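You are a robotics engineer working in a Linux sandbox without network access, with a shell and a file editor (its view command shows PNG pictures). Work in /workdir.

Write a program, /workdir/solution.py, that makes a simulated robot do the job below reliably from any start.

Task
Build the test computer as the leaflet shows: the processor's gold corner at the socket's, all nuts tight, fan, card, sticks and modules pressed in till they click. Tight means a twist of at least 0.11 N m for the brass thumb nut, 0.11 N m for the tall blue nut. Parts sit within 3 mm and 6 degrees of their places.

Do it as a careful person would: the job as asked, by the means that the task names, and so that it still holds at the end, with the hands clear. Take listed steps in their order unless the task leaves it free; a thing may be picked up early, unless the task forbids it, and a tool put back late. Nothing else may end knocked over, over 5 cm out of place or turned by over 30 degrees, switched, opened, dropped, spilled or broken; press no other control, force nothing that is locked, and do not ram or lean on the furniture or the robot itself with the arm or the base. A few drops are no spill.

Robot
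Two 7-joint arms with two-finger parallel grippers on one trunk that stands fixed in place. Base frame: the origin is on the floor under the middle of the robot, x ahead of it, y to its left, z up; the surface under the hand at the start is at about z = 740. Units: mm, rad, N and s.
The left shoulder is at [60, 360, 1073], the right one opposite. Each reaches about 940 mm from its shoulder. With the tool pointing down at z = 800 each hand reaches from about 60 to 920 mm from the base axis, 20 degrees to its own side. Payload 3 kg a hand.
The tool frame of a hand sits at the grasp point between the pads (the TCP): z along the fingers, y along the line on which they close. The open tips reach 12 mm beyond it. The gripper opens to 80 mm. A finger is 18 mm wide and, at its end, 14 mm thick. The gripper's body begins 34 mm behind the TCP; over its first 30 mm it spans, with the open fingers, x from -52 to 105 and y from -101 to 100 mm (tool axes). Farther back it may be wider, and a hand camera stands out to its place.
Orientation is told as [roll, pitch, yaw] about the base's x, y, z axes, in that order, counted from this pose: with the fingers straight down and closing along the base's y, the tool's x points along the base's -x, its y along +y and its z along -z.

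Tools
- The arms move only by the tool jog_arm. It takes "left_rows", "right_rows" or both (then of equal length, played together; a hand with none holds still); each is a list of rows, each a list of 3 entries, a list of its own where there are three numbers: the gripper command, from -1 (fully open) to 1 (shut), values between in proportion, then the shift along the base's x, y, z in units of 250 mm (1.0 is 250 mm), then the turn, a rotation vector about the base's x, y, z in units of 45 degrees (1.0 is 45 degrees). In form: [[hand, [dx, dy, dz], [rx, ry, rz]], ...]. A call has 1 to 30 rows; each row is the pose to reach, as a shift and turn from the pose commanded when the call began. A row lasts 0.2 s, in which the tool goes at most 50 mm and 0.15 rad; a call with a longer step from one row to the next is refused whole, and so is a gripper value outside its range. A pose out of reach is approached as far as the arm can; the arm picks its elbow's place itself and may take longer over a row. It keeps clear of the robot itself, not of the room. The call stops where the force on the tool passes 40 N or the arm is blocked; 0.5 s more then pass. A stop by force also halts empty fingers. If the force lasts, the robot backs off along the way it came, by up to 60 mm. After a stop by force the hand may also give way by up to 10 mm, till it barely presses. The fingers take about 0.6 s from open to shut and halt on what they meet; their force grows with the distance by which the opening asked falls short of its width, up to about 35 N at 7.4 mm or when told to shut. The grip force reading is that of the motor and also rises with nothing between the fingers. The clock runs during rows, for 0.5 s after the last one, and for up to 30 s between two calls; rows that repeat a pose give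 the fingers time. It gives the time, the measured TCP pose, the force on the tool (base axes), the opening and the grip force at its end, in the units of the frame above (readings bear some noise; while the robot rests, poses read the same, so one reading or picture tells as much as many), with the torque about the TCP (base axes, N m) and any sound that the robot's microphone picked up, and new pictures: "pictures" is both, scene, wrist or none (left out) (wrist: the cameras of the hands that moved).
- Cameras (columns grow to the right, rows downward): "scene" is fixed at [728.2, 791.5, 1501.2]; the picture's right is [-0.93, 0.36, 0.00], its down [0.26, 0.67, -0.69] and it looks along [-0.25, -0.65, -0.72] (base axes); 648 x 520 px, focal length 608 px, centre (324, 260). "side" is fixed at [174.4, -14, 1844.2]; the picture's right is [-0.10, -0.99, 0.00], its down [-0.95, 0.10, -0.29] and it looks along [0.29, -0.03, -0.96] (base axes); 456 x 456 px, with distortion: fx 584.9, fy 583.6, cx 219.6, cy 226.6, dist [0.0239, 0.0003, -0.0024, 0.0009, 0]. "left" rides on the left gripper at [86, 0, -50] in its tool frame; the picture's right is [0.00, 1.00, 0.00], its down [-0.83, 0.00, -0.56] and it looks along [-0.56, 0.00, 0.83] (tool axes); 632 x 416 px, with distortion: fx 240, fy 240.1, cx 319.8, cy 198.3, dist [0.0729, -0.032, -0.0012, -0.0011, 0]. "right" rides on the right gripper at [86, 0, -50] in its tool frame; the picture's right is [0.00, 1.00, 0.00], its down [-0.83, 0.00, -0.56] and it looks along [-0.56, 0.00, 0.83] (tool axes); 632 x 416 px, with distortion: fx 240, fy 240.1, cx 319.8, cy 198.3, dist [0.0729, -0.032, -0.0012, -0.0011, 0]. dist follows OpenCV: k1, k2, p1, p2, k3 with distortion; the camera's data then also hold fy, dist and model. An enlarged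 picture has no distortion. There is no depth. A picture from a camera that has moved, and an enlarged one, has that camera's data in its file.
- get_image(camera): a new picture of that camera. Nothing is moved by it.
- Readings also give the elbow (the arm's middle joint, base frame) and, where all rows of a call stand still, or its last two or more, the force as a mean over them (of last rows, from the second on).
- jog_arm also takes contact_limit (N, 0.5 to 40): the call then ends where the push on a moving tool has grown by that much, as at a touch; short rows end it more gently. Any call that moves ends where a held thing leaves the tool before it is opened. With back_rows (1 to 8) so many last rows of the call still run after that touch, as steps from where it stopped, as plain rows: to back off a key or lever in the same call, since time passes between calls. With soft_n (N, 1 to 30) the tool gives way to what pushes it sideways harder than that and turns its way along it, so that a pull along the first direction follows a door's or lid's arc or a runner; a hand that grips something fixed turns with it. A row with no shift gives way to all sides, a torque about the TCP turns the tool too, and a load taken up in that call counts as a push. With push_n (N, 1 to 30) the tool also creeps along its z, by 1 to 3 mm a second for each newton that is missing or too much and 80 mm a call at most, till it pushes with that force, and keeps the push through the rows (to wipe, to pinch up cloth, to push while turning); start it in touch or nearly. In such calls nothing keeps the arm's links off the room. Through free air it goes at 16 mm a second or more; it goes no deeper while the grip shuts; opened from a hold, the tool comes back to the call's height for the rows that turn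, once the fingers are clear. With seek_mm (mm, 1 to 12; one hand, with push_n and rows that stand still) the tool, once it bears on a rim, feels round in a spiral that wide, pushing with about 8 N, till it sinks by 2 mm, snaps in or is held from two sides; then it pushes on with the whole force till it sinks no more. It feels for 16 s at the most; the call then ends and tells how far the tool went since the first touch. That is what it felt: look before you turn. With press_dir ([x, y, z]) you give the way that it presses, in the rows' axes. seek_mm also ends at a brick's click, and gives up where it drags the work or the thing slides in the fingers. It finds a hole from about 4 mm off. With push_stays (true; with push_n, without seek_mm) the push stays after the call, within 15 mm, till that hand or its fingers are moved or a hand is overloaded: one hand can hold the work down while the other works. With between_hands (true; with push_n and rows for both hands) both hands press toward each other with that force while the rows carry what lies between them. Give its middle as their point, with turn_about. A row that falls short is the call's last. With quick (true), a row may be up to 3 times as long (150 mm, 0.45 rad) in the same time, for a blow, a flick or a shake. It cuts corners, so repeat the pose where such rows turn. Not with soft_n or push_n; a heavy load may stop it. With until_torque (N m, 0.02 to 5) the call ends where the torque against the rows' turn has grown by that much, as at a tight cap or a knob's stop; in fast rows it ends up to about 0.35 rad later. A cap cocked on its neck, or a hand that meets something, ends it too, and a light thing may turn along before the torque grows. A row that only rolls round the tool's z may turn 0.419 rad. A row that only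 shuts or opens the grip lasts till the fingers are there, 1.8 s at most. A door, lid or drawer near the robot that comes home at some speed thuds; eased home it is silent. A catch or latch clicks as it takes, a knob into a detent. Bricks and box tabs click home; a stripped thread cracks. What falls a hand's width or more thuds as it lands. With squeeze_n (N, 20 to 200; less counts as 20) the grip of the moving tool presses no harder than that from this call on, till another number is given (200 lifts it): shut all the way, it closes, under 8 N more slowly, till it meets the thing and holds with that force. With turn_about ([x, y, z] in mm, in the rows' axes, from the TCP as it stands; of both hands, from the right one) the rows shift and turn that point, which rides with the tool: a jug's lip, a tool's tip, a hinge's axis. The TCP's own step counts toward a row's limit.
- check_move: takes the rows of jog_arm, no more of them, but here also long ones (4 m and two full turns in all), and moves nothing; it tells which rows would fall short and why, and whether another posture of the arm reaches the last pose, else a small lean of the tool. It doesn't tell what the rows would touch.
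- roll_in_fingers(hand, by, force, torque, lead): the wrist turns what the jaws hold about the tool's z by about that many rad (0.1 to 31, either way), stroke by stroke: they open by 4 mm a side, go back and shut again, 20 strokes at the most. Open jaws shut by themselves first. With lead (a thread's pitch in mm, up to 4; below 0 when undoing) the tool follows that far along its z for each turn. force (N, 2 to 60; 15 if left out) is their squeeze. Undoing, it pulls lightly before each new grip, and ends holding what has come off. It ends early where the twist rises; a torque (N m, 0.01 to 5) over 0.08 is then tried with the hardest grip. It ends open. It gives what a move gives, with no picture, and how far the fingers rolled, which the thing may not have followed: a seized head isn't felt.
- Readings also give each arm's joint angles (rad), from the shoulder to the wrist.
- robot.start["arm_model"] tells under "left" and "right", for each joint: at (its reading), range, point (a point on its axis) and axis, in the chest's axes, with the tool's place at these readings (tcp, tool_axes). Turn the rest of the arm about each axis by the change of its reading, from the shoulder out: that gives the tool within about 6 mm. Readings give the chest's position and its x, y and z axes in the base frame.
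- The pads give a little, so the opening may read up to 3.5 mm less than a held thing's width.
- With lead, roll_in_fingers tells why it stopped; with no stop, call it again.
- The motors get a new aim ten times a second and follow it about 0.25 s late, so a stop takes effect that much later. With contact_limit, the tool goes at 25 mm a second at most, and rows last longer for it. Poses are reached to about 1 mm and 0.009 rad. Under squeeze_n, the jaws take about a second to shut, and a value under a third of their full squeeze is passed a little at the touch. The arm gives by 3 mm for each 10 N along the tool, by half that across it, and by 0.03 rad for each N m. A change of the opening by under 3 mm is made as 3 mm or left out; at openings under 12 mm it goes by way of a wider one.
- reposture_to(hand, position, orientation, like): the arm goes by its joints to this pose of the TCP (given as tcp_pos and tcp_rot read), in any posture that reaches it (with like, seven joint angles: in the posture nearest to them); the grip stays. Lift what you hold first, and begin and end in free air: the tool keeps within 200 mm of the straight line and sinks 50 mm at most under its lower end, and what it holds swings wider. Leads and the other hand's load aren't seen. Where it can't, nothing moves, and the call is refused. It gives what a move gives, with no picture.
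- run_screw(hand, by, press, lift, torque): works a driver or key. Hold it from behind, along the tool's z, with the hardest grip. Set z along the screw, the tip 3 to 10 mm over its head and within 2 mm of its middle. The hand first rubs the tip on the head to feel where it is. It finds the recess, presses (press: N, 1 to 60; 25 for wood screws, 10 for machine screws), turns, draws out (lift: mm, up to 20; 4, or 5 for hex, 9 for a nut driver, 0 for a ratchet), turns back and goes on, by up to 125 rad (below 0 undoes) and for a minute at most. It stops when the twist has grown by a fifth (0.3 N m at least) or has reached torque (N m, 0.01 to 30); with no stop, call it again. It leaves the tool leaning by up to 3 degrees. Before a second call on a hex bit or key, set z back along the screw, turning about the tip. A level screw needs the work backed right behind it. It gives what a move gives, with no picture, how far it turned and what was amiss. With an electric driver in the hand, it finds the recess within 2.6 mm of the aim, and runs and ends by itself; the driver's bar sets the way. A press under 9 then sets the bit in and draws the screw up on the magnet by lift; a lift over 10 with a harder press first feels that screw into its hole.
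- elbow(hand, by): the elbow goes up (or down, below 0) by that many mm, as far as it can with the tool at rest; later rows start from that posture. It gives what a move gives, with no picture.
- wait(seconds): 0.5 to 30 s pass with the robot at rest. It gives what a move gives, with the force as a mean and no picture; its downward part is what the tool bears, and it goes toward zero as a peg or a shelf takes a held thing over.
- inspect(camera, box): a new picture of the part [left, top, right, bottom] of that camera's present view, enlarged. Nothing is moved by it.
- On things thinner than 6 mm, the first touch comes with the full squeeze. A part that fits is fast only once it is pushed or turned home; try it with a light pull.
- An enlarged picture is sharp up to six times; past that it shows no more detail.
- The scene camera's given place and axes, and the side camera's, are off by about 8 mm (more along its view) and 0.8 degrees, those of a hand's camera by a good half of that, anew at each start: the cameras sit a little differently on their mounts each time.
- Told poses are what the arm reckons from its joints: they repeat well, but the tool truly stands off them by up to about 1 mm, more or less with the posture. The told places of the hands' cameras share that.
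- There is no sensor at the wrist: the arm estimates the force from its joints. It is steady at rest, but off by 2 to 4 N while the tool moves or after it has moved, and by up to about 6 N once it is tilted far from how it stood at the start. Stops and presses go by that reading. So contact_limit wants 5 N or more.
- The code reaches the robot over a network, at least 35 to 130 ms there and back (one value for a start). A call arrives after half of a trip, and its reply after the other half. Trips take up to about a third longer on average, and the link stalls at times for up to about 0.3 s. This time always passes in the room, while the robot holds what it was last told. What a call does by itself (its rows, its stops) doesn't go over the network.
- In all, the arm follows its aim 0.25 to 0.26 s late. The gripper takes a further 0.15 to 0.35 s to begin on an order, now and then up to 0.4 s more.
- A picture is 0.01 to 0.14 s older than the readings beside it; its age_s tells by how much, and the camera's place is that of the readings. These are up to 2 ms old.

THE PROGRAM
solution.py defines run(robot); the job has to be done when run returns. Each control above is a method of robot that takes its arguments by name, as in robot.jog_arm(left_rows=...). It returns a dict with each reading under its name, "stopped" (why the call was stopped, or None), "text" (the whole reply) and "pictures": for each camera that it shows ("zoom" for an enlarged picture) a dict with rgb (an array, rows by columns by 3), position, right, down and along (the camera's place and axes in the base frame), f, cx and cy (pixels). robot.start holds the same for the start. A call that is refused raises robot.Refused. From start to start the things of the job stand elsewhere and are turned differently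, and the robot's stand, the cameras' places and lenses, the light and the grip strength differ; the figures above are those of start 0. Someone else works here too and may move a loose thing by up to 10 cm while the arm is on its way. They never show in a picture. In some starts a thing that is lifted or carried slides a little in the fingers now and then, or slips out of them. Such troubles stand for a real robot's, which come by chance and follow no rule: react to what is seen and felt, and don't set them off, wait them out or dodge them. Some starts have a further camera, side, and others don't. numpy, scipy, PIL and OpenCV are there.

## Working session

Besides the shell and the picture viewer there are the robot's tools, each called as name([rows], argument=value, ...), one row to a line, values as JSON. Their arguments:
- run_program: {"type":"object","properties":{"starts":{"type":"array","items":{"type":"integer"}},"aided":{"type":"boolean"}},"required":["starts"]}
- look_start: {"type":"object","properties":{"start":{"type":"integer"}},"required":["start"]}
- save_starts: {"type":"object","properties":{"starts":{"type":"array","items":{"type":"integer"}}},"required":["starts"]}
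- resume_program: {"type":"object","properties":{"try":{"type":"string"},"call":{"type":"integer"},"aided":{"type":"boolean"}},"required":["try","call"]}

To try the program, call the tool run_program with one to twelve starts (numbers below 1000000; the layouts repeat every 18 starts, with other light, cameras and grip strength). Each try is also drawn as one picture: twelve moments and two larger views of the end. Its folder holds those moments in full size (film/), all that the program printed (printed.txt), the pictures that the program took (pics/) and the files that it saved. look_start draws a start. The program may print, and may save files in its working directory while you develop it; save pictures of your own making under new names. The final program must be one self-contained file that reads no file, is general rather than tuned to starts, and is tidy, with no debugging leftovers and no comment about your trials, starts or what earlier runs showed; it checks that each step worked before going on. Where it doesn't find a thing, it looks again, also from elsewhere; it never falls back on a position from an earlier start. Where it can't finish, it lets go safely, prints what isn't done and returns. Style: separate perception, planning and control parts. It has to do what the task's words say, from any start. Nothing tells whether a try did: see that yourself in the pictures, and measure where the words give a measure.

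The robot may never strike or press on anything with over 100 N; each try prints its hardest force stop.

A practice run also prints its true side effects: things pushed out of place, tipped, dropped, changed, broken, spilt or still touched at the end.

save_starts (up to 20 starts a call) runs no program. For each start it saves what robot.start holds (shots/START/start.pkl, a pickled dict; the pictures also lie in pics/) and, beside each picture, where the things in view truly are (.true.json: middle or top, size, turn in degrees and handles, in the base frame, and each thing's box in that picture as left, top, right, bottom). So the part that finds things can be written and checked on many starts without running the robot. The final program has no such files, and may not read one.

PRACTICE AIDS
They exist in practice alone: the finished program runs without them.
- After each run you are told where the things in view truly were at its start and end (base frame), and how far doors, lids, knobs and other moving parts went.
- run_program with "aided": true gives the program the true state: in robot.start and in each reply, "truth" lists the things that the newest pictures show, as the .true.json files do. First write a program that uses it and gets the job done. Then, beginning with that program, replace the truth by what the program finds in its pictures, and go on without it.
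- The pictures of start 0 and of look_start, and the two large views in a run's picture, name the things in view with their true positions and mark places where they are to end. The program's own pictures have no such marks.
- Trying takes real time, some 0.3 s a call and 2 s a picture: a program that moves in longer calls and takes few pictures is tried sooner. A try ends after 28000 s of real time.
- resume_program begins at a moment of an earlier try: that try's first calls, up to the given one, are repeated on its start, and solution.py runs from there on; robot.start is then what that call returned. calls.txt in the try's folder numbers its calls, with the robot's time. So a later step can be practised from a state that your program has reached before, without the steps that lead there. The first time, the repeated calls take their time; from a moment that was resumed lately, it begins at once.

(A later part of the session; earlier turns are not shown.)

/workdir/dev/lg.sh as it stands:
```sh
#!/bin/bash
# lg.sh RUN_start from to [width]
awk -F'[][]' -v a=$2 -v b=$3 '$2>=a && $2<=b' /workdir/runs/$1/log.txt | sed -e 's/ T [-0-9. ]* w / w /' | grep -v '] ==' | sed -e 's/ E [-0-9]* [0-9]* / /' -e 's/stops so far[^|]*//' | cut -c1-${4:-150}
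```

View /workdir/v/a.png

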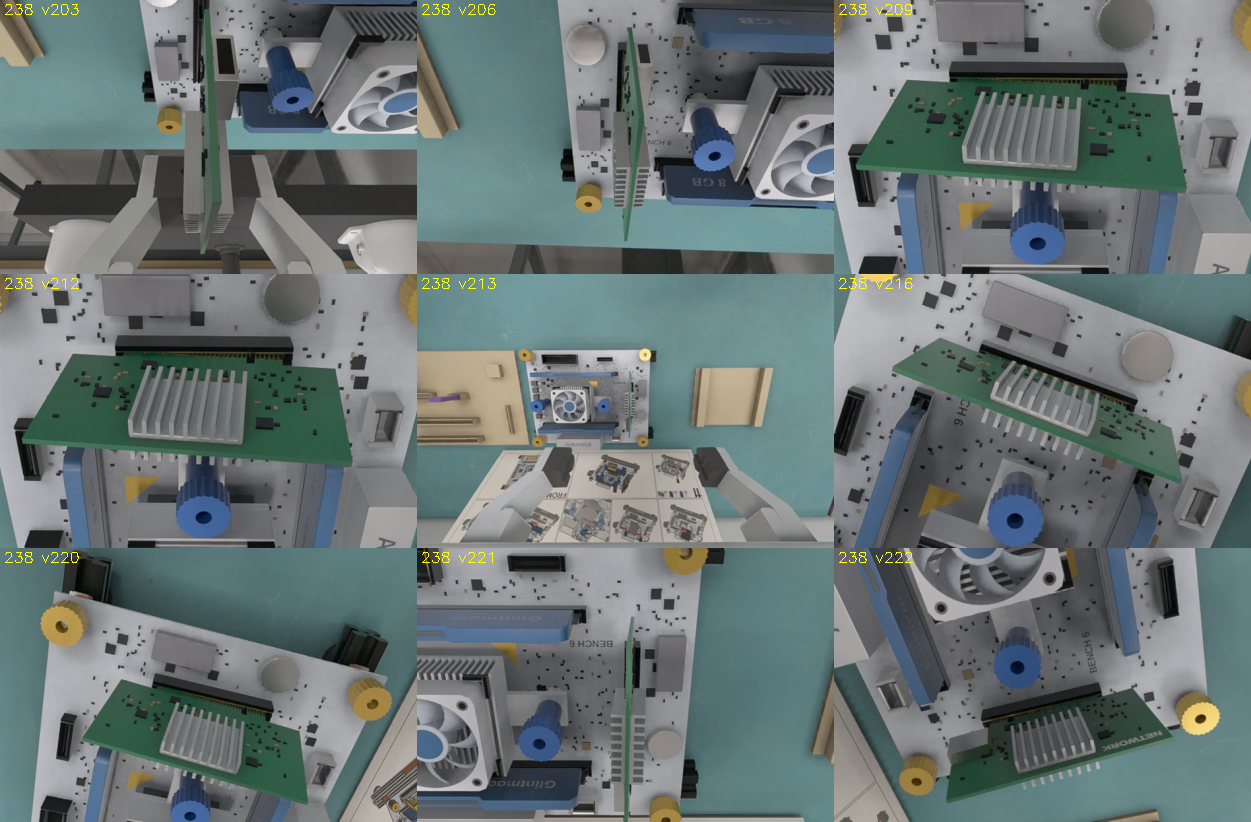

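```bash
cd /workdir; grep -h -A3 "height network card" runs/038_start23[0-7]/log.txt runs/036_start204/log.txt | grep "height\|went" | sed -e 's/ T [-0-9. ]* w / w /' -e 's/ E [-0-9]* [0-9]* / /' -e 's/stops so far[^|]*//' -e 's/.*| F/F/' | cut -c1-110 | paste - - - | cut -c1-200; grep -h "seated v[0-9]* network" runs/038*/log.txt | cut -c1-90; sed -n 62,215p src/36_scene.py
```

```text
[668] height network card 8.5 xy [0.5 0.3]	F 4 3 10 w 13.7 the right went: [-11.2, -3.4, -0.5]	[669] height network card 7.7 xy [-11.3 -2.6]
[677] height network card 6.8 xy [0.3 0.3]	F 0 1 3 w 13.7 the right went: [1.3, -1.2, -7.9] | heard: snap | row 2: SANK/HELD	[678] height network card -1.0 xy [ 2.9 -0. ]
[647] height network card 5.4 xy [-0. 0.5]	F 0 1 0 w 13.5 the right went: [-0.8, -3.7, -2.5] | row 2: SANK/HELD	[648] height network card 3.1 xy [ 0. -0.2]
[697] height network card 6.0 xy [0.1 0.2]	F 1 -1 4 w 13.7 the right went: [-3.1, 0.5, -3.0]	[698] height network card 3.0 xy [-2.5 -0.1]
[770] height network card 5.5 xy [ 0.4 -0.3]	F -0 2 1 w 13.0 the right went: [-1.1, 1.4, -5.2] | heard: snap | row 2: SANK/HELD	[771] height network card 0.2 xy [-0.6 0.1]
[847] height network card 8.3 xy [0.2 0.5]	F 2 -1 0 w 13.6 the right went: [-3.4, 0.4, -3.0] | row 2: SANK/HELD	[848] height network card 5.3 xy [-2.9 0.4]
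[888] height network card 0.2 xy [0.1 0.3]	[888] height network card 0.2 xy [0.1 0.3]	[922] height network card 3.4 xy [-0. 0.1]
F -1 3 2 w 13.6 the left went: [-2.6, 0.1, -5.6] | heard: snap | | row 2: SANK/HELD	[923] height network card -2.2 xy [-2.1 0.9]	[705] height network card 4.8 xy [0.4 0. ]
F 1 1 1 w 13.6 the right went: [0.2, 0.1, -5.0] | heard: snap | row 2: SANK/HELD	[706] height network card -0.0 xy [0.3 0.2]	[818] height network card 5.0 xy [-0.2 -0.1]
F -1 1 -1 w 13.6 the right went: [-0.9, -2.9, -3.0] | row 2: SANK/HELD	[819] height network card 1.7 xy [-0.1 -0.5]	[792] height network card 5.3 xy [-0.2 0.3]
F -0 -2 2 w 13.7 the right went: [-1.5, -1.0, -4.8] | heard: snap | row 2: SANK/HELD	[793] height network card 0.3 xy [-0.2 0. ]	[624] height network card 4.8 xy [ 0.4 -0.1]
F -1 2 -1 w 13.7 the right went: [-0.3, -4.1, -2.9] | row 2: SANK/HELD	[625] height network card 2.2 xy [ 0. -0.1]	
[702] seated v204 network card 0.73 [-0.3 -0.7 -2.4 1.5 0.3 -0.1]
[781] seated v237 network card 0.8 [-1.3 0.3 -1.5 -1.8 -0.2 0.4]
[668] seated v200 network card 0.78 [ 0.3 0.4 -1. -0.4 -0.5 0.2]
[682] seated v191 network card 0.75 [-0. -0.4 0.1 0.4 0.1 -0.2]
[652] seated v200 network card 0.74 [-0.1 -0.8 0.6 3. 0.5 -0.3]
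[663] seated v203 network card 0.59 [ 1.1 -0. -5.8 0.1 -0.9 -0.6]
[702] seated v199 network card 0.85 [-0.1 0. -0.3 -0.6 0.2 -0.5]
[713] seated v202 network card 0.65 [ 0.1 -1.6 -0.8 -1.2 -0.9 -0.6]
[775] seated v230 network card 0.81 [ 1.1 -0.2 -2.6 -0.8 -1. -0.1]
[927] seated v259 network card 0.86 [-0.2 1.1 -3.2 0.9 0.3 0.3]
[710] seated v210 network card 0.82 [ 1.3 0.2 -0.8 0.1 -0.7 0.5]
[823] seated v247 network card 0.67 [-0.2 -1.2 -0.5 2.1 0.6 -0.3]
[834] seated v250 network card 0.56 [ 1.2 0.7 -6.9 0.5 -0.7 -0.4]
[797] seated v237 network card 0.82 [-0.8 0.3 -2.5 1.4 1.3 -0.1]
[724] seated v206 network card 0.45 [-1.1 -0.6 0.9 2. 0.3 0.7]
[738] seated v209 network card 0.25 [-0.6 -0.3 1.1 -1.9 -2.5 0.4]
[741] seated v212 network card 0.23 [-1. 0.6 0.9 2.2 0.6 -0.6]
    def lose(self, thing):
        self.things.remove(thing)
        self.upset.add(thing.kind)
        self.expect(thing.kind, thing.middle)

    def at(self, place):
        return next((thing for thing in self.things if thing.place is place), None)

    @property
    def base(self):
        """The part that the others are put on: the frame, and later the mainboard."""
        return self.at(BOARD_PLACE) or self.at(FRAME_PLACE)

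    def pose_of(self, place):
        return self.base.pose @ inverse(self.base.place.pose) @ place.pose

    def sits(self, place, pose):
        """Whether a part in this pose is on its stud or in its slot."""
        off = inverse(self.pose_of(place)) @ pose
        skew = min(abs(wrap(heading(off[:, 0]) - yaw)) for yaw in place.kind.turns)
        return (length(off[:2, 3]) < 2.5 and -5 < off[2, 3] < (place.entry if place.fixing else 2.5)
                and angle_between(off[:3, 2], UP) < 5 and (skew < 5 or place.kind.round))

    def on_build(self, thing):
        """Whether a part lies over the ground plan of the build."""
        return BOARD.bodies[0].distance(carry(inverse(self.base.pose), thing.middle) * (1, 1, 0)) < 0

    def move_build(self, base_pose):
        change = base_pose @ inverse(self.base.pose)
        for thing in self.things:
            if thing.place is not None:
                thing.pose = change @ thing.pose

    def blockers(self, but=()):
        """What can hide something, as a View takes it."""
        return [(thing.kind.bodies, thing.pose) for thing in self.things if thing not in but] + [
            (self.screens, np.eye(4))]

    def support(self, place, kind):
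        """The height on which a part of this kind would rest at a place."""
        if kind in (BOARD, FRAME):
            return TABLE + 10 * (kind is BOARD)
        solids = self.supports + [BOARD.bodies[0].moved(board.pose) for board in self.of(BOARD) if board.place]
        return max([TABLE] + [solid.corners[:, 2].max() for solid in solids
                              if solid.distance(np.r_[place[:2], solid.middle[2]]) < 0])

    def settled(self, kind, pose):
        """The nearest pose in which a part rests flat on what is under it."""
        def tilt(rest):
            return abs(rest[2, 2] - pose[2, 2]) if kind.round else -rest[2, :3] @ pose[2, :3]

        rest = min(kind.rests + [kind.resting(turn(y=180))] * (kind in SQUAT), key=tilt)
        axis = int(np.argmin(np.abs(rest[2, :3]) + (0.3, 0.3, 0)))
        level = turn(z=heading(pose[:, axis]) - heading(rest[:, axis])) @ rest
        middle = carry(pose, kind.middle)
        return shift(*(middle - carry(level, kind.middle))[:2], self.support(middle, kind)) @ level

    def propped(self, kind, pose):
        """Whether a pose has a part lie partly inside a fixture, so that in truth it must lean on that."""
        skin = carry(pose, kind.skin)
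        held = kind is BOARD or (kind in KEYED and pose[2, 2] > 0.9)
        return not held and any(solid.distance(skin).min() < -1.5 for solid in self.supports + self.screens)

    def covered(self, board_pose, margin=1):
        """The spots not yet seen where the mainboard may hide a part."""
        local = carry(inverse(board_pose), self.spots) * (1, 1, 0)
        beside = BOARD_REST[0].moved(self.tray).distance(self.spots - 6 * UP) > 4
        return self.spots[~self.seen & beside & (BOARD.bodies[0].distance(local) < margin)]

    def traces(self, view, kind):
        """The spots where a kind was just glimpsed, or where a view shows its colours on no known part."""
        free = unblocked(view) & cover(view, [self.ground])
        pixels = [pixel for tint in kind.tints
                  for pixel, _ in blobs(view, kind, [tint], self.unexplained(view, [tint]) & free)]
        return [thing.middle for thing in self.glimpses if thing.kind is kind] + [
            view.on_level(pixel, self.support(view.on_level(pixel, TABLE + 25), kind) + 8) for pixel in pixels]

    def unexplained(self, view, tints, but=None):
        """The pixels on the bench where no known part accounts for one of these colours."""
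        known = [solid.moved(thing.pose) for thing in self.things for solid in thing.kind.solids
                 if thing is not but and any(tint == solid.tint or tint not in HUES for tint in tints)]
        return (cover(view, [self.top]) & ~cover(view, [self.print_on_leaflet], 2)
                & ~cover(view, known, 1.5 * view.focal / (view.eye[2] - TABLE) + 1))

    def in_sight(self, view, thing):
        """The share of a part that the view should show."""
        points = carry(thing.pose, thing.kind.skin[::max(1, len(thing.kind.skin) // 60)])
        others = view.behind(self.blockers([thing]))
        return np.mean(view.inside(view.project(points), 2) & ~others.hidden(points))

    def take_in(self, view, closer):
        """Forget the loose parts that a view no longer shows, and add those that it newly shows."""
        for thing in self.loose():
            if self.in_sight(view, thing) > 0.9 and colour_score(view, thing.kind, thing.pose) < 0.12:
                self.things.remove(thing)
        self.glimpses = []
        for kind in KINDS:
            self.add_found(view, closer, kind)
        self.seen |= self.shown(view, self.spots)

    def add_found(self, view, closer, kind):
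        def usable(picture):
            return self.unexplained(picture, kind.tints) & ~cover(picture, moved(*view.blockers[0]), 2)

        candidates = search(view, lambda points: closer(points).behind(self.blockers()), kind, usable, self.support,
                            cover(view, [self.ground]))
        while len(self.of(kind)) < kind.count:
            merit, pose = next(candidates, (None, None))
            if merit is None:
                break
            if merit > (THIN_FOUND if kind in KEYED else FOUND):
                self.things.append(Thing(kind, pose, kind in self.upset or self.propped(kind, pose)))
                self.things[-1].place = FRAME_PLACE if kind is FRAME else None
            elif merit > STILL_THERE:
                self.glimpses.append(Thing(kind, pose))

    def shown(self, view, points):
        """Which points a view shows, near enough to make out a small part."""
        depth = (points - view.eye) @ view.camera[:3, 2]
        steep = (view.eye[2] - points[:, 2]) > 0.68 * np.linalg.norm(points - view.eye, axis=1)
        clear = view.inside(view.project(points), 12) & steep & (depth < view.focal / 0.55)
        clear[clear] = ~view.behind(self.blockers()).hidden(points[clear], 4)
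        return clear


def find_tray(view, closer):
    """The parts tray's pose, which tells where the bench's fixtures are; None if it is not shown."""
    found = search(view, closer, TRAY, unblocked, lambda place, kind: TABLE)
    return next((pose for merit, pose in found if merit > FOUND), None)


def find_leaflet(views, tray):
    """The score and the pose of the leaflet's stand."""
    sights = [(view, [LEAFLET_SHEET]) for view in views]
    fits = [fit_shape(sights, tray @ BEHIND_FRAME @ shift(y=y), (12, 18, 0, 0, 0, 3)) for y in range(-120, 121, 24)]
    return max((fit[::-1] for fit in fits), key=leading)
```

```bash
cd /workdir; grep -n "^def \|^class " src/34_find.py; grep -n "def refit" -A12 src/34_find.py;  grep -n "def judge" -A22 src/34_find.py; grep -n "def identify_askew" -A42 src/34_find.py; grep -n "^CARD" -A12 src/22_parts.py; grep -n "^STEPS" -B6 -A22 src/22_parts.py
```

```text
10:def level_frame(kind, pose):
15:def refit(views, solids, pose, frame, doubt, **options):
22:def paint(image, pixels, value):
27:def cover(view, solids, grow=0.0):
39:class Patch:
95:def patch_at(view, kind, pose):
99:def colour_score(view, kind, pose):
103:def blobs(view, kind, tints, usable):
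117:def guesses(view, kind, pixel, spread, usable, support):
140:def loose_doubt(kind, pose, shifts, turns, tilts=0.0):
146:def judge(views, kind, pose, doubt):
152:def identify(view, kind, pixel, usable, support):
175:def tab_sided(views, kind, pose):
185:def crossing(views, points):
193:def identify_askew(views, kind, spot, usable):
213:def imprint(view, kind, pose):
237:def surroundings(kind, pose, margin):
242:def search(view, closer, kind, usable, support, ground=True):
15:def refit(views, solids, pose, frame, doubt, **options):
16-    """fit_shape with the doubt given along and about the axes of another frame."""
17-    local = moved(solids, inverse(frame) @ pose)
18-    fitted, score = fit_shape([(view, local) for view in views], frame, doubt, **options)
19-    return fitted @ inverse(frame) @ pose, score
20-
21-
22-def paint(image, pixels, value):
23-    hull = cv2.convexHull(np.round(np.clip(pixels, -4000, 4000) * 16).astype(np.int32))
24-    cv2.fillConvexPoly(image, hull, value, shift=4)
25-
26-
27-def cover(view, solids, grow=0.0):
146:def judge(views, kind, pose, doubt):
147-    """A part's merit by edges and colours, up to 1, and its pose fitted from a guess."""
148-    pose, score = refit(views, kind.solids, pose, level_frame(kind, pose), doubt, most=350)
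149-    return (score + np.mean([colour_score(view, kind, pose) for view in views])) / 2, pose
150-
151-
152-def identify(view, kind, pixel, usable, support):
153-    """The merit and pose of the part of this kind that best explains what lies at a pixel.
154-
155-    In doubt a part is taken to stand, and a keyed one to stand the way round that it is fitted.
156-    """
157-    def likelihood(fit):
158-        merit, pose = fit
159-        if kind in KEYED:
160-            merit += patch_at(view, kind, pose).agreement(pose) + 0.05 * (np.trace(pose[:3, :3]) > 2.9)
161-        return merit + 0.03 * (pose[2, 2] > 0.9)
162-
163-    found, tilts = [], 7 * (kind is BOARD)
164-    for _, pose in guesses(view, kind, pixel, 0, usable, support):
165-        fit = judge([view], kind, pose, loose_doubt(kind, pose, 2 + kind.radius / 18, 5, tilts))
166-        found.append(judge([view], kind, fit[1], loose_doubt(kind, pose, 3, 1.5, 3)) if tilts else fit)
167-    if kind in KEYED:
168-        flipped = max(found, key=likelihood)[1] @ turn(z=180)
193:def identify_askew(views, kind, spot, usable):
194-    """The merit and pose of a part that lies anyhow about a spot, from close views from several sides."""
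195-    patches = [Patch(view, kind, spot, 14 + 0.3 * kind.radius, usable(view)) for view in views]
196-    random = np.random.default_rng(1)
197-
198-    def trial(orientation):
199-        pose = placed(orientation, spot) @ shift(*-kind.middle)
200-        scores, poses = zip(*(patch.match(pose) for patch in patches))
201-        middle, miss = crossing(views, [carry(shifted, kind.middle) for shifted in poses])
202-        return np.mean(scores) - miss / (10 + kind.radius), shift(*middle - spot) @ pose
203-
204-    def refined(fit):
205-        for spread in (14, 9, 6, 3):
206-            fit = max([fit] + [trial(turn(*random.normal(0, spread, 3)) @ fit[1]) for _ in range(14)], key=leading)
207-        return judge(views, kind, judge(views, kind, fit[1], (3, 3, 3, 5, 5, 5))[1], (1, 1, 1, 2, 2, 2))
208-
209-    trials = [trial(turn(*vector)) for vector in Rotation.random(800, random).as_rotvec(degrees=True)]
210-    return max(map(refined, sorted(trials, key=leading)[-10:]), key=leading)
211-
212-
213-def imprint(view, kind, pose):
214-    """The crisp edges that a view shows on a part, as a shape in the part's axes; it is empty if they are few."""
215-    image = cv2.GaussianBlur(np.sqrt(view.rgb + 15), (0, 0), 1.5)
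216-    slopes = np.stack([cv2.Sobel(image, cv2.CV_32F, *way) / 8 for way in ((1, 0), (0, 1))], -1)
217-    slopes = np.take_along_axis(slopes, np.linalg.norm(slopes, axis=3).argmax(2)[..., None, None], 2)[:, :, 0]
218-    edges = cv2.Canny(*np.int16(1000 * slopes).transpose(2, 0, 1), 70, 130, L2gradient=True) > 0
219-    rows, columns = np.nonzero(edges & cover(view, moved(kind.bodies, pose), 8))
220-    pixels, along = np.c_[columns, rows], unit(slopes[rows, columns, ::-1] * (1, -1))
221-    camera = inverse(pose) @ view.camera
222-    eye = camera[:3, 3]
223-    rays = [carry(camera, np.c_[(spots - view.centre) / view.focal, np.ones(len(rows))] * 500) - eye
224-            for spots in (pixels - 1.5 * along, pixels + 1.5 * along)]
225-    shares = np.ones(len(rows))
226-    for margin in (0.0, 0.7):
227-        entries = np.min([body.entries(eye, eye + rays[0], margin) for body in kind.bodies], 0)
228-        shares = np.where(shares < 1, shares, entries)
229-    starts, ends = (eye + ray * shares[:, None] for ray in rays)
230-    own = (shares < 1) & ~view.hidden(carry(pose, starts), 1.2)
231-    sectors = np.round(np.arctan2(*along.T) / np.pi * 4) % 4
232-    chosen = [np.flatnonzero(own & (sectors == sector)) for sector in range(4)]
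233-    chosen = np.concatenate([indices[::1 + len(indices) // 110] for indices in chosen])
234-    return [Seam(starts[chosen], ends[chosen])] if len(chosen) > 40 else []
235-
58:CARD_SLOT, RED_SLOT, PURPLE_SLOT, YELLOW_SLOT = (0.3, 74), (70, 46), (-70, 30), (-70, -44)
59-PROCESSOR_TOP, SINK_EAR_TOP, SINK_TOP = 5.0, 7.5, 25.8
60-
61-FRAME = Kind('frame', 1, [
62-    *[block(x, 0, 19.4, 240, (8, 27.6), 'dark', 'outline') for x in (-76, 76)],
63-    *[block(0, y, 132.6, 19.4, (8, 27.6), 'dark', 'outline') for y in (-59.7, 59.7)],
64-    *[block(x, y, 11.4, 15.9, (RAIL_TOP, RAIL_TOP), 'light') for x, y in CORNER_STUDS],
65-    *[rod(x, y, 5, (RAIL_TOP, FRAME_STUD_TOP), None, 'outline') for x, y in CORNER_STUDS],
66-    *[rod(x, y, 18, (0, 8), None, 'none') for x, y in CORNER_STUDS],
67-    box((14, 22), (-22, 22), (86.3, 86.3), 'orange', 'none', turn(y=-90)),
68-], ['dark'], turns=(0, 180))
69-
70-BOARD = Kind('mainboard', 1, [
--
136:CARD = Kind('network card', 1, [
137-    box((-46.1, 46.1), (-0.8, 0.8), (9, 62.2), 'green', 'outline'),
138-    box((-16, 16), (-7, 7), (26.3, 58.6), 'grey', 'outline'),
139-    box((26.5, 45.4), (-6, -0.8), (21, 36)), box((-28.2, 28.2), (-0.8, 0.8), (0, 9), None, 'none'),
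140-], ['green'], [Pinch((0, 0, 50), 14, 'y', 6), *[Pinch((x, 0, 35.6), 53.2, 'z', 9) for x in (39, -39)],
141-               *[Pinch((0, 14.2 * y, z), 32, axis, 0, pointing=(0, -y, 0))
142-                 for y in (-1, 1) for z, axis in ((46, 'x'), (42.5, 'z'))]],
143-    lies=[turn(x=90), turn(x=-90)], crown=((0, 0, 62.2), 90))
144-
145-RED = Kind('red module', 1, [
146-    Solid(chamfered(8.6, 17.7, 1.6), 10, 41.2, 'red', 'outline'), block(0, 0, 4.5, 12.2, (0, 10), None, 'none'),
147-], ['red'], [Pinch((0, 0, 35), 17.8, 'y', 8), Pinch((0, 0, 10), 17.8, 'y', 9), Pinch((0, 0, 10), 8.6, 'x', 7)],
148-    lies=[turn(y=90)], crown=((0, 0, 41.2), 0))
185-SINK_LEVEL = BOARD_LEVEL + SOCKET_FLOOR + PROCESSOR_TOP
186-SLOT_LEVEL = BOARD_LEVEL + SLOT_FLOOR
187-FRAME_PLACE = Place(FRAME, (0, 0), 0, 0, 0)
188-BOARD_PLACE = Place(BOARD, (0, 0), BOARD_LEVEL, FRAME_STUD_TOP - BOARD_LEVEL, 6)
189-
190-# The leaflet's steps; within one step the order is free.
191:STEPS = [
192-    [Place(SPACER, stud, RAIL_TOP, FRAME_STUD_TOP - RAIL_TOP, 12) for stud in CORNER_STUDS],
193-    [BOARD_PLACE],
194-    [Place(BRASS_NUT, stud, BOARD_LEVEL + BOARD_TOP, 9.7, 7.3, 'screw') for stud in CORNER_STUDS],
195-    [Place(PROCESSOR, SOCKET, BOARD_LEVEL + SOCKET_FLOOR, 4, 3.5)],
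196-    [Place(SINK, SOCKET, SINK_LEVEL, 17.3, 5)],
197-    [Place(BLUE_NUT, stud, SINK_LEVEL + SINK_EAR_TOP, 13.3, 11, 'screw') for stud in SINK_STUDS],
198-    [Place(FAN, SOCKET, SINK_LEVEL + SINK_TOP, 5, 3, 'press')],
199-    [Place(STICK, slot, SLOT_LEVEL, 5.1, 3.3, 'press') for slot in STICK_SLOTS],
200-    [Place(CARD, CARD_SLOT, SLOT_LEVEL, 8, 5, 'press')],
201-    [Place(RED, RED_SLOT, SLOT_LEVEL, 8, 5, 'press')],
202-    [Place(PURPLE, PURPLE_SLOT, SLOT_LEVEL, 5.1, 3.3, 'press')],
203-    [Place(YELLOW, YELLOW_SLOT, SLOT_LEVEL, 9.1, 6.5, 'press')],
204-]
205-
206-# The bench and what is fixed on it, about the middle of the parts tray. Walls bound it at the rear and right.
207-TRAY_TOP = 5.0
208-TRAY = Kind('tray', 1, [block(0, 0, 199, 249, (0, TRAY_TOP), 'tan', 'outline')], ['tan'], turns=(0, 180))
209-BENCH_X, BENCH_Y = (-235, 305), (-300, 850)
210-PEDESTAL = block(-61.7, 84.5, 30, 30, (TRAY_TOP, 14))
211-HOLDERS = [block(40.3, -40.3, 12.5, 141, (TRAY_TOP, 22)), block(82.3, -40.3, 12.5, 141, (TRAY_TOP, 22)),
212-           block(40.5, 92.3, 64, 9, (TRAY_TOP, 16)), block(-12.1, 4.6, 13, 28, (TRAY_TOP, 21)),
213-           block(-67.9, -95.4, 9, 17, (TRAY_TOP, 14)), block(-12.3, -73.5, 15, 56, (TRAY_TOP, 15))]
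```

```bash
cd /workdir; cat dev/t16.py; grep "askew v" runs/038_start238/log.txt | cut -c1-100 | head -20; dev/lg.sh 038_start227 $(( $(grep "did not get" runs/038_start227/log.txt | head -1 | sed 's/\].*//;s/\[//') - 8 )) $(( $(grep "did not arrive" runs/038_start227/log.txt | head -1 | sed 's/\].*//;s/\[//') + 12 )) 170 | grep -v " id v" | (head -30; echo ...; tail -32)
```

```text
exec(open('/workdir/dev/t13.py').read().split("if __name__")[0])
for k in map(kind_of,sys.argv[2:]):
    for run,call,n,b in cases(sys.argv[1],k):
        V,sc,th=setup(run,call,n,k); th.pose=shift(*(th.middle-k.middle)[:2],sc.support(th.middle,k))@turn(z=heading(th.pose[:,0])); r=resolve(V,sc,th)
        print(run[-3:],b[:5],b[b.index('True')+5:][:90],'=>',r,th.askew,th.middle.round(1),round(angle_between(th.pose[:3,2],UP)),flush=True)
[202] askew v79 brass nut 0.73 [ 512. 40.6 739.7 0.8 0.2 -117.4]
[669] askew v195 network card 0.72 [ 731.1 -155.8 746.1 77.1 -2.3 -0.2]
[764] askew v222 network card 0.31 [ 687.7 104.3 815.4 -132.2 -2.7 119. ]
[791] askew v231 network card 0.16 [685.9 94.6 809.6 -30.7 -88.8 34.3]
[818] askew v241 network card 0.03 [ 626.4 218.9 790.4 -120. -122.3 -13.5]
[847] askew v250 network card 0.17 [ 668.2 73. 799.3 -92.2 -25.9 -100.5]
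[857] askew v253 network card 0.28 [723.8 98.3 806. -4.7 -73.2 2.2]
[883] askew v263 network card 0.14 [681.9 133.9 781.5 10.7 94.3 19. ]
[913] askew v272 network card 0.2 [ 683.8 95.4 816.8 -12.2 -100. 12.7]
[939] askew v281 network card 0.04 [ 626.2 202.7 772.4 -83.8 -110.5 -56.6]
[968] askew v290 network card 0.12 [ 669.4 96.5 841.8 -51.8 -164.7 15.6]
[978] askew v293 network card 0.26 [ 726.4 101.3 845.8 -3.8 -118. 4.3]
[1004] askew v303 network card 0.17 [ 685.8 140.8 759.7 -101.8 19.1 -142.3]
[1032] askew v312 network card 0.19 [637. 75.2 805.4 -64.9 62.4 8.5]
[1058] askew v321 network card 0.05 [ 619.5 217.8 798.1 -167.4 0.5 -23.3]
[1087] askew v330 network card 0.14 [650.9 69.8 787.1 21.3 85.2 155.1]
[1097] askew v333 network card 0.33 [ 731.6 99. 819.2 140. -5.5 -108. ]
[1123] askew v343 network card 0.19 [ 692.2 145.3 756.9 -91.8 25.3 -148.6]
[1153] askew v352 network card 0.17 [632.9 82.2 804.4 69.9 34.5 146.4]
[257] build v89 True 0.84 [575.87 29.45 783.08 -0.02 -0.02 -0.03] d [-0.06 -0.48]
[258] seated v90 brass nut 0.61 [ 0.6 -0. -0. -0.2 -0.8 -0. ]
[258] TRANSFER brass nut left 2.2 (401,48,756 y-45 p0) -> (652,125,806 y-45 p-0) PLACE [ 0. 0. 16.5]
[259] l  17r g42  > 400.7 48.4 821.5 | -0.2 0.0 -44.8 | F 1 -2 0 w 42.8 
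[261] again v91 brass nut True 0.74 d [-0.6 -0.8 0. ] [0. 0. 0.]
[262] l  3r g26  > 400.0 47.0 782.4 | -0.2 0.0 -44.7 | F -1 -1 -0 w 26.8 
[263] l  8r g26 contact=10 > 399.8 47.0 756.5 | -0.2 0.0 -45.1 | F -0 -1 0 w 26.8 
[264] l  3r g0  > 399.9 46.9 756.8 | -0.2 0.0 -45.2 | F -0 -0 1 w 0.0 
[265] l  3r g26  > 399.9 46.9 756.8 | -0.2 0.0 -45.2 | F -0 -0 1 w 25.9 
[265] TROUBLE the fingers did not get the brass nut
[266] l  5r g26 contact=15 > 399.5 47.3 801.8 | -0.2 -0.1 -45.2 | F 0 1 0 w 25.9 
[267] l  5r g80  > 398.7 53.1 848.7 | 0.3 6.0 -75.2 | F 1 -0 -0 w 79.7 
[270] l  11r g80  > 394.0 47.3 849.2 | 0.0 6.1 0.3 | F 0 -0 -1 w 79.7 
[273] l  14r g80  > 620.6 480.6 1040.2 | 0.2 0.1 -0.2 | F 0 -1 1 w 79.7 
[274] r  13r g80  > 397.8 42.2 848.9 | 0.2 6.2 75.0 | F 1 -1 0 w 79.9 
[276] askew v94 brass nut 0.0 [ 403.1 32.6 716.4 102.5 -100.9 -81.7]
[276] resolve brass nut False flat [400.3 46.9 747.4] tilt 0 true []
[276] TRANSFER brass nut left 2.8 (481,212,756 y-60 p0) -> (652,125,806 y-45 p-0) PLACE [ 0. 0. 16.5]
[277] r  13r g80  > 620.1 -360.8 1039.8 | 0.0 0.0 -0.1 | F 3 0 -0 w 79.9 
[278] l  12r g42  > 480.0 211.8 821.1 | 0.1 -0.2 -59.7 | F 1 -1 1 w 42.7 
[280] again v95 brass nut True 0.76 d [-0.5 -1.7 0. ] [0. 0. 0.]
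[281] l  3r g26  > 480.1 210.2 782.7 | -0.1 -0.1 -60.2 | F -0 -0 2 w 26.6 
[282] l  8r g26 contact=10 > 480.7 210.2 756.2 | -0.1 -0.1 -60.1 | F 0 0 0 w 26.6 
[283] l  3r g0  > 480.6 210.2 756.3 | 0.0 -0.1 -60.2 | F 0 0 1 w 17.8 
[285] sight v96 brass nut 0.8 [ 0.6 -0. -0.9 0.1 -0.2 0. ]
[286] l  4r g0  > 479.9 210.4 772.7 | 0.0 -0.1 -60.1 | F 0 -1 0 w 17.8 
[287] l  8r g0  > 652.7 125.0 843.4 | -0.1 -0.1 -45.1 | F 1 0 1 w 17.8 
[289] sight v97 brass nut 0.8 [ 0.5 -0.1 0.6 0. 0.1 -0.2]
[291] build v99 True 0.88 [575.48 29.51 783.08 -0.02 -0.02 -0.09] d [-0.39 0.07]
[292] l  3r g0  > 652.0 125.6 816.0 | -0.2 0.0 -45.2 | F -1 -0 0 w 17.8 
...
[659] r  6r g40  > 529.2 6.3 903.9 | -0.3 0.2 -0.7 | F 1 -1 0 w 40.0 
[661] seated v194 memory stick 0.72 [ 0.7 0.2 -0.6 -0.2 -0.1 -0.2]
[661] TRANSFER network card right 2.1 (627,-153,795 y-0 p0) -> (577,104,840 y-1 p-0) PLACE [ 0. 0. 50.]
[662] r  7r g38  > 627.4 -153.4 859.8 | 0.2 0.0 0.0 | F 1 -1 -0 w 37.1 
[664] again v195 network card True 0.55 d [-1.8 -0.1 0. ] [ 0. 0. -0.]
[665] r  3r g22  > 624.8 -153.6 820.9 | 0.1 0.0 0.0 | F 2 0 -1 w 22.0 
[666] r  8r g22 contact=10 > 625.0 -153.3 795.3 | 0.1 -0.1 0.0 | F 1 -1 -1 w 22.0 
[667] r  3r g0  > 624.9 -151.1 795.8 | 0.6 -0.1 0.0 | F 2 4 -1 w 13.7 
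[669] sight v196 network card 0.67 [-1.4 -0. 0.7 -0.7 0.3 -0.1]
[670] r  4r g0  > 624.6 -151.7 802.6 | 0.5 -0.2 0.0 | F 2 -1 -1 w 13.7 | row 4: the force on the tool passed its limit at 40 N (the readings are from after the stop)
[671] r  3r g0  > 624.7 -153.5 836.0 | -0.2 0.1 0.0 | F 2 -1 -0 w 13.7 
[673] sight v197 network card 0.7 [-0.3 0. -1.3 0.1 -5.3 0. ]
[673] slid 5.3
[674] r  3r g0  > 624.7 -153.9 816.8 | 0.2 4.0 -0.1 | F 2 -0 -1 w 13.7 
[675] r  9r g0 contact=6 > 625.4 -153.8 802.2 | 0.2 3.9 -0.1 | F 1 -0 0 w 13.7 | row 8: TOUCH
[675] height network card 7.6 xy [0.5 0. ]
[676] r  2r g0 push_n=8 seek_mm=3 > 625.5 -150.6 794.0 | 0.8 3.8 0.0 | F 2 -1 1 w 13.7 the right went: [-0.2, 2.9, -8.2] | | row 2: SANK/HELD
[676] height network card -0.6 xy [0.7 3.7]
[677] r  3r g22  > 625.5 -150.6 794.0 | 0.8 3.8 0.0 | F 2 -1 0 w 21.6 
[678] r  6r g22  > 625.4 -151.0 859.0 | 0.8 3.8 0.0 | F 2 -0 -0 w 21.6 
[680] again v198 network card True 0.47 d [-0.3 -3.3 0. ] [-0. 0. 0.]
[680] TROUBLE the right hand did not arrive: stopped in row 4 (right hand): the force on the tool passed its limit at 40 N (the readings are from after the stop); the com
[681] r  5r g22 contact=15 > 625.4 -151.1 903.8 | 0.8 3.8 0.0 | F 1 -1 -1 w 21.6 
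[681] TRANSFER network card right 2.9 (625,-154,795 y-180 p0) -> (577,104,840 y-181 p0) PLACE [ 0. 0. 50.]
[682] r  26r g38  > 625.8 -153.6 859.5 | -1.0 0.3 -180.0 | F 1 -0 -0 w 37.6 
[684] again v199 network card True 0.64 d [0.7 0.5 0. ] [-0. 0. 0.3]
[685] r  3r g22  > 626.0 -154.4 821.1 | -0.9 0.1 -179.5 | F 0 -1 -1 w 21.6 
[686] r  8r g22 contact=10 > 626.7 -153.3 795.3 | -0.9 0.1 -179.5 | F 1 -1 -0 w 21.6 
[687] r  3r g0  > 626.6 -151.3 795.6 | -1.2 0.2 180.0 | F 1 3 -0 w 13.7 
[689] sight v200 network card 0.81 [-1. -0.1 1. 0.3 -0.1 -0. ]
[690] r  4r g0  > 626.6 -153.8 810.9 | -0.9 0.1 179.9 | F 1 0 -2 w 13.7 
[691] r  13r g0  > 577.2 103.3 876.8 | 0.1 0.2 179.2 | F 1 -1 -1 w 13.7 
```

```bash
cd /workdir; c(){ grep "$2" runs/$1/log.txt | head -${3:-1} | tail -1 | sed 's/\].*//;s/\[//'; }; n=$(c 038_start234 "processor slipped"); m=$(c 038_start234 "build is not where"); echo $n $m; grep "passed its limit" runs/038_start234/log.txt | cut -c1-60; dev/lg.sh 038_start234 $((n-3)) $((m+8)) 140 | grep -v " id v\|g80  >\|height\| sight " | head -90
```

```text
521 855
[853] r  12r g0  > 646.0 4.2 925.9 | 0.5 -7.3 -0.7 | F 3 -2 
[519] r  4r g0  > 572.7 -160.7 784.3 | 0.1 -0.1 -0.1 | F 0 -2 -0 w 31.9 
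[520] r  10r g0  > 578.7 -140.3 845.8 | 0.0 0.0 -0.1 | F 0 -3 2 w 0.0 row 4: the held thing left the tool
[521] r  3r g47  > 578.5 -139.8 845.9 | 0.0 0.0 0.0 | F 2 -3 1 w 46.6 
[521] TROUBLE the processor slipped out of the fingers
[522] r  5r g47 contact=15 > 578.9 -140.5 891.1 | -0.1 0.0 0.0 | F 0 -1 2 w 46.6 
[538] askew v155 processor 0.73 [ 575.7 -142.9 750.8 -18.9 0.3 2.1]
[538] resolve processor True ASKEW [ 575.7 -142.2 753. ] tilt 19 true []
[538] TRANSFER processor right 25.0 (575,-133,758 y-258 p-0) -> (477,47,755 y0 p-16) ASIDE ROUGH [-0.4 7.3 10. ]
[539] r  6r g67  > 575.7 -133.0 823.4 | 0.0 -0.1 102.2 | F 2 -0 2 w 66.7 
[540] r  3r g51  > 574.4 -132.3 783.8 | 0.1 -0.1 102.2 | F -0 -0 1 w 50.6 
[541] r  8r g51 contact=10 > 575.1 -133.2 757.4 | 0.0 -0.1 102.2 | F 1 -1 0 w 50.6 
[542] r  3r g0  > 575.2 -133.3 757.2 | 0.1 -0.1 101.8 | F 1 -1 0 w 39.4 
[545] r  4r g0  > 574.8 -132.9 773.8 | 0.1 -0.1 101.8 | F 1 -2 -1 w 39.4 
[546] r  20r g0  > 574.7 -131.0 831.1 | -0.3 -0.1 101.3 | F 1 -1 1 w 0.0 row 4: the held thing left the tool
[547] r  3r g57  > 574.7 -131.0 830.9 | -0.3 -0.1 101.3 | F 1 -1 1 w 57.2 
[547] TROUBLE the processor slipped out of the fingers
[548] r  5r g57 contact=15 > 574.3 -131.5 876.0 | -0.3 -0.1 101.3 | F 1 -1 1 w 57.2 
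[564] askew v162 processor 0.75 [ 563.1 -128.7 746.9 -18.1 2.6 16. ]
[564] resolve processor True ASKEW [ 563.1 -128. 749.1] tilt 18 true []
[564] TRANSFER processor left 12.6 (563,-128,759 y-75 p-0) -> (470,166,755 y-60 p16) ASIDE ROUGH [-1. -2.9 11.5]
[566] l  19r g64  > 562.9 -127.8 825.0 | -0.1 -0.2 -74.7 | F -0 4 1 w 63.6 
[567] l  3r g48  > 562.7 -127.8 784.9 | -0.1 -0.1 -74.7 | F 2 4 2 w 47.5 
[568] l  8r g48 contact=10 > 563.0 -128.3 758.6 | -0.1 -0.1 -74.7 | F 1 4 0 w 47.5 
[569] l  3r g0  > 563.0 -128.4 758.7 | -0.1 -0.1 -74.7 | F 1 4 0 w 38.9 
[572] l  4r g0  > 562.9 -128.0 774.8 | -0.1 -0.1 -74.7 | F -2 3 1 w 38.9 
[573] l  14r g0  > 469.8 165.9 795.0 | 0.2 16.0 -60.0 | F 1 2 2 w 38.9 
[574] l  2r g0  > 470.3 165.4 777.0 | 0.3 15.9 -60.0 | F 2 3 0 w 38.9 
[575] l  8r g0 contact=6 > 470.5 165.0 754.1 | 0.1 15.9 -60.1 | F 0 4 5 w 38.9 
[576] l  3r g54  > 470.9 164.9 754.1 | 0.0 15.9 -59.9 | F -0 2 6 w 53.9 
[577] l  7r g54  > 470.4 165.1 818.2 | 0.0 15.9 -59.9 | F 0 3 -0 w 53.9 
[591] askew v169 processor 0.76 [468.9 168. 740.2 -1.2 0.2 31.2]
[591] resolve processor True flat [469. 167.9 742.3] tilt 0 true []
[591] TRANSFER processor left 4.3 (469,168,754 y-59 p0) -> (627,12,804 y-90 p-0) PLACE [ 0. 0. 13.7]
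[592] l  20r g54  > 469.0 168.2 818.2 | 0.2 0.0 -58.7 | F 0 3 0 w 53.9 
[594] again v170 processor True 0.71 d [ 0.2 -0.1 0. ] [ 0. 0. -0.2]
[595] l  3r g38  > 469.9 167.8 780.0 | 0.0 0.2 -59.0 | F 2 4 0 w 37.8 
[596] l  8r g38 contact=10 > 469.4 167.5 754.0 | 0.0 0.2 -59.0 | F -0 1 1 w 37.8 
[597] l  3r g0  > 469.4 167.5 754.1 | 0.0 0.2 -58.5 | F 2 2 -0 w 31.9 
[600] l  4r g0  > 469.3 167.6 769.1 | 0.0 0.2 -58.5 | F 1 3 -0 w 31.9 
[601] l  11r g0  > 626.8 11.4 839.0 | 0.1 0.2 -90.1 | F -1 3 1 w 31.9 
[605] build v174 True 0.9 [625.88 31.61 782.9 -0.03 0.01 -0.22] d [-0.76 1.4 ]
[606] l  3r g0  > 625.9 13.3 812.2 | 0.1 0.2 -90.0 | F 2 1 1 w 31.9 
[607] l  5r g0 contact=6 > 626.2 13.1 801.9 | 0.1 0.2 -90.1 | F 2 2 4 w 31.9 
[608] l  3r g47  > 626.1 13.2 801.9 | 0.0 0.2 -90.0 | F 1 2 -1 w 46.9 
[609] l  7r g47  > 625.5 13.2 864.8 | 0.0 0.2 -90.0 | F 2 0 -2 w 46.9 
[611] seated v175 processor 0.79 [ 0.3 0.1 0. 0.2 0.1 -0.1]
[611] TRANSFER heat sink right 3.1 (473,-278,762 y78 p0) -> (626,14,819 y90 p0) PLACE [ 0. 0. 22.]
[612] l  13r g47  > 619.8 478.9 1039.4 | -0.1 -0.3 -0.3 | F 1 3 -0 w 46.9 
[615] again v176 heat sink True 0.74 d [ 1.2 -0.1 0. ] [0. 0. 0.2]
[616] r  3r g64  > 474.7 -278.0 787.6 | 0.0 -0.1 77.9 | F -0 -2 0 w 64.0 
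[617] r  8r g64 contact=10 > 474.5 -277.7 762.4 | 0.0 -0.1 77.9 | F 1 -0 1 w 64.0 
[618] r  3r g0  > 474.6 -277.7 762.4 | 0.0 -0.2 78.2 | F 2 -1 2 w 55.7 
[621] r  4r g0  > 473.9 -277.9 778.1 | 0.0 -0.2 78.2 | F 0 -0 -1 w 55.7 
[622] r  12r g0  > 625.8 14.4 864.9 | -0.2 -0.1 89.8 | F 1 -1 -0 w 55.7 
[626] build v180 True 0.58 [625.81 30.19 782.9 -0.03 0.01 -0.37] d [-0.07 -1.42]
[627] r  3r g0  > 625.6 12.6 839.1 | -0.2 -0.2 89.7 | F 1 -1 0 w 55.7 
[628] r  9r g0 contact=6 > 625.8 13.0 815.0 | 0.2 -0.2 89.7 | F -1 0 5 w 55.7 
[629] r  3r g64  > 625.5 11.9 813.2 | 0.2 -0.2 89.7 | F -1 0 2 w 63.8 
[630] r  7r g64  > 626.2 11.8 879.0 | 0.1 -0.2 89.7 | F -0 -2 1 w 63.8 
[632] seated v181 heat sink 0.78 [-0.2 -0.7 -0.7 0. -0. -0.1]
[632] TRANSFER blue nut right 18.1 (414,-77,756 y-195 p41) -> (629,-41,843 y-225 p-40) PLACE [-4.8 0. 32.7]
[633] r  15r g43  > 413.1 -77.0 820.7 | -0.1 41.7 164.4 | F 2 -2 0 w 42.7 
[635] again v182 blue nut True 0.85 d [ 1.2 -0.2 0. ] [ 0. -0. 0.2]
[636] r  3r g27  > 414.5 -77.9 782.0 | 0.1 41.6 164.9 | F 3 -2 1 w 26.6 
[637] r  8r g27 contact=10 > 415.3 -77.7 756.2 | 0.1 41.6 164.9 | F 3 -2 1 w 26.6 
[638] r  3r g0  > 415.3 -77.7 756.2 | 0.1 41.6 164.9 | F 2 -2 1 w 18.0 
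[641] r  4r g0  > 415.4 -77.2 772.1 | 0.1 41.6 164.9 | F 2 -2 -0 w 18.0 
[642] r  17r g0  > 629.1 -41.1 878.6 | 0.1 -39.8 134.7 | F -3 -1 3 w 18.0 
[646] build v186 True 0.52 [627.4 29.15 782.9 -0.03 0.01 -0.87] d [ 1.59 -1.04]
[647] r  3r g0  > 630.1 -42.2 852.4 | -0.2 -39.9 134.3 | F -0 -0 2 w 18.0 
[648] r  7r g0 contact=6 > 629.7 -41.6 837.4 | -0.1 -39.9 134.3 | F -0 0 3 w 18.0 row 7: TOUCH
[649] r  3r g27  > 629.7 -41.6 837.4 | -0.1 -39.9 134.3 | F 0 -0 3 w 27.1 
[650] r  6r g27  > 629.6 -42.5 902.1 | -0.1 -39.8 134.3 | F 0 -0 1 w 27.1 
[652] seated v187 blue nut 0.89 [ 0. -0.1 4.3 -0.1 -0.1 0. ]
[652] sweep 7.5 right 36.0 165 -15
[653] r  8r g27  > 626.7 -39.6 892.3 | 0.0 -0.2 164.5 | F 1 -3 2 w 27.1 
[656] build v189 True 0.71 [626.95 30.02 782.9 -0.03 0.01 -0.27] d [-0.45 0.87]
[657] seated v190 blue nut 0.79 [-0.1 -0. 5. -0. 0. 0. ]
[658] r  2r g27  > 626.5 -38.7 863.2 | -0.1 -0.3 164.5 | F 0 -1 1 w 27.1 
[659] r  5r g27 contact=10 > 627.6 -38.1 841.7 | -0.1 -0.3 164.5 | F 0 1 1 w 27.1 
[660] r  2r g0  > 627.4 -38.1 841.6 | 0.0 0.2 164.4 | F 0 0 1 w 17.4 
[661] r  30r g27  > 626.6 -37.4 841.6 | 0.1 -0.1 52.4 | F 1 -2 0 w 26.6 
[662] r  30r g0  > 625.2 -38.5 840.6 | 0.1 0.1 29.0 | F -5 -4 3 w 16.9 
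[663] r  30r g0  > 626.4 -38.0 839.9 | -0.1 0.1 164.3 | F 1 1 1 w 16.9 
[664] r  30r g27  > 626.7 -37.3 839.4 | -0.2 0.2 52.3 | F 1 -2 1 w 26.6 
[665] r  30r g0  > 625.1 -38.5 838.8 | 0.0 0.1 28.8 | F -4 -5 2 w 16.7 
[666] r  30r g0  > 626.5 -38.0 838.3 | 0.3 0.2 164.4 | F -1 -3 2 w 16.7 
[667] r  30r g27  > 626.5 -37.7 837.3 | -0.1 0.3 52.2 | F 1 -1 2 w 26.6 
[668] r  6r g0  > 627.3 -38.7 837.7 | 0.2 -0.1 164.2 | F 0 -3 3 w 16.7 
[669] r  1r g0  > 627.2 -38.9 837.7 | 0.1 0.0 156.5 | F 3 -2 1 w 16.7 
```

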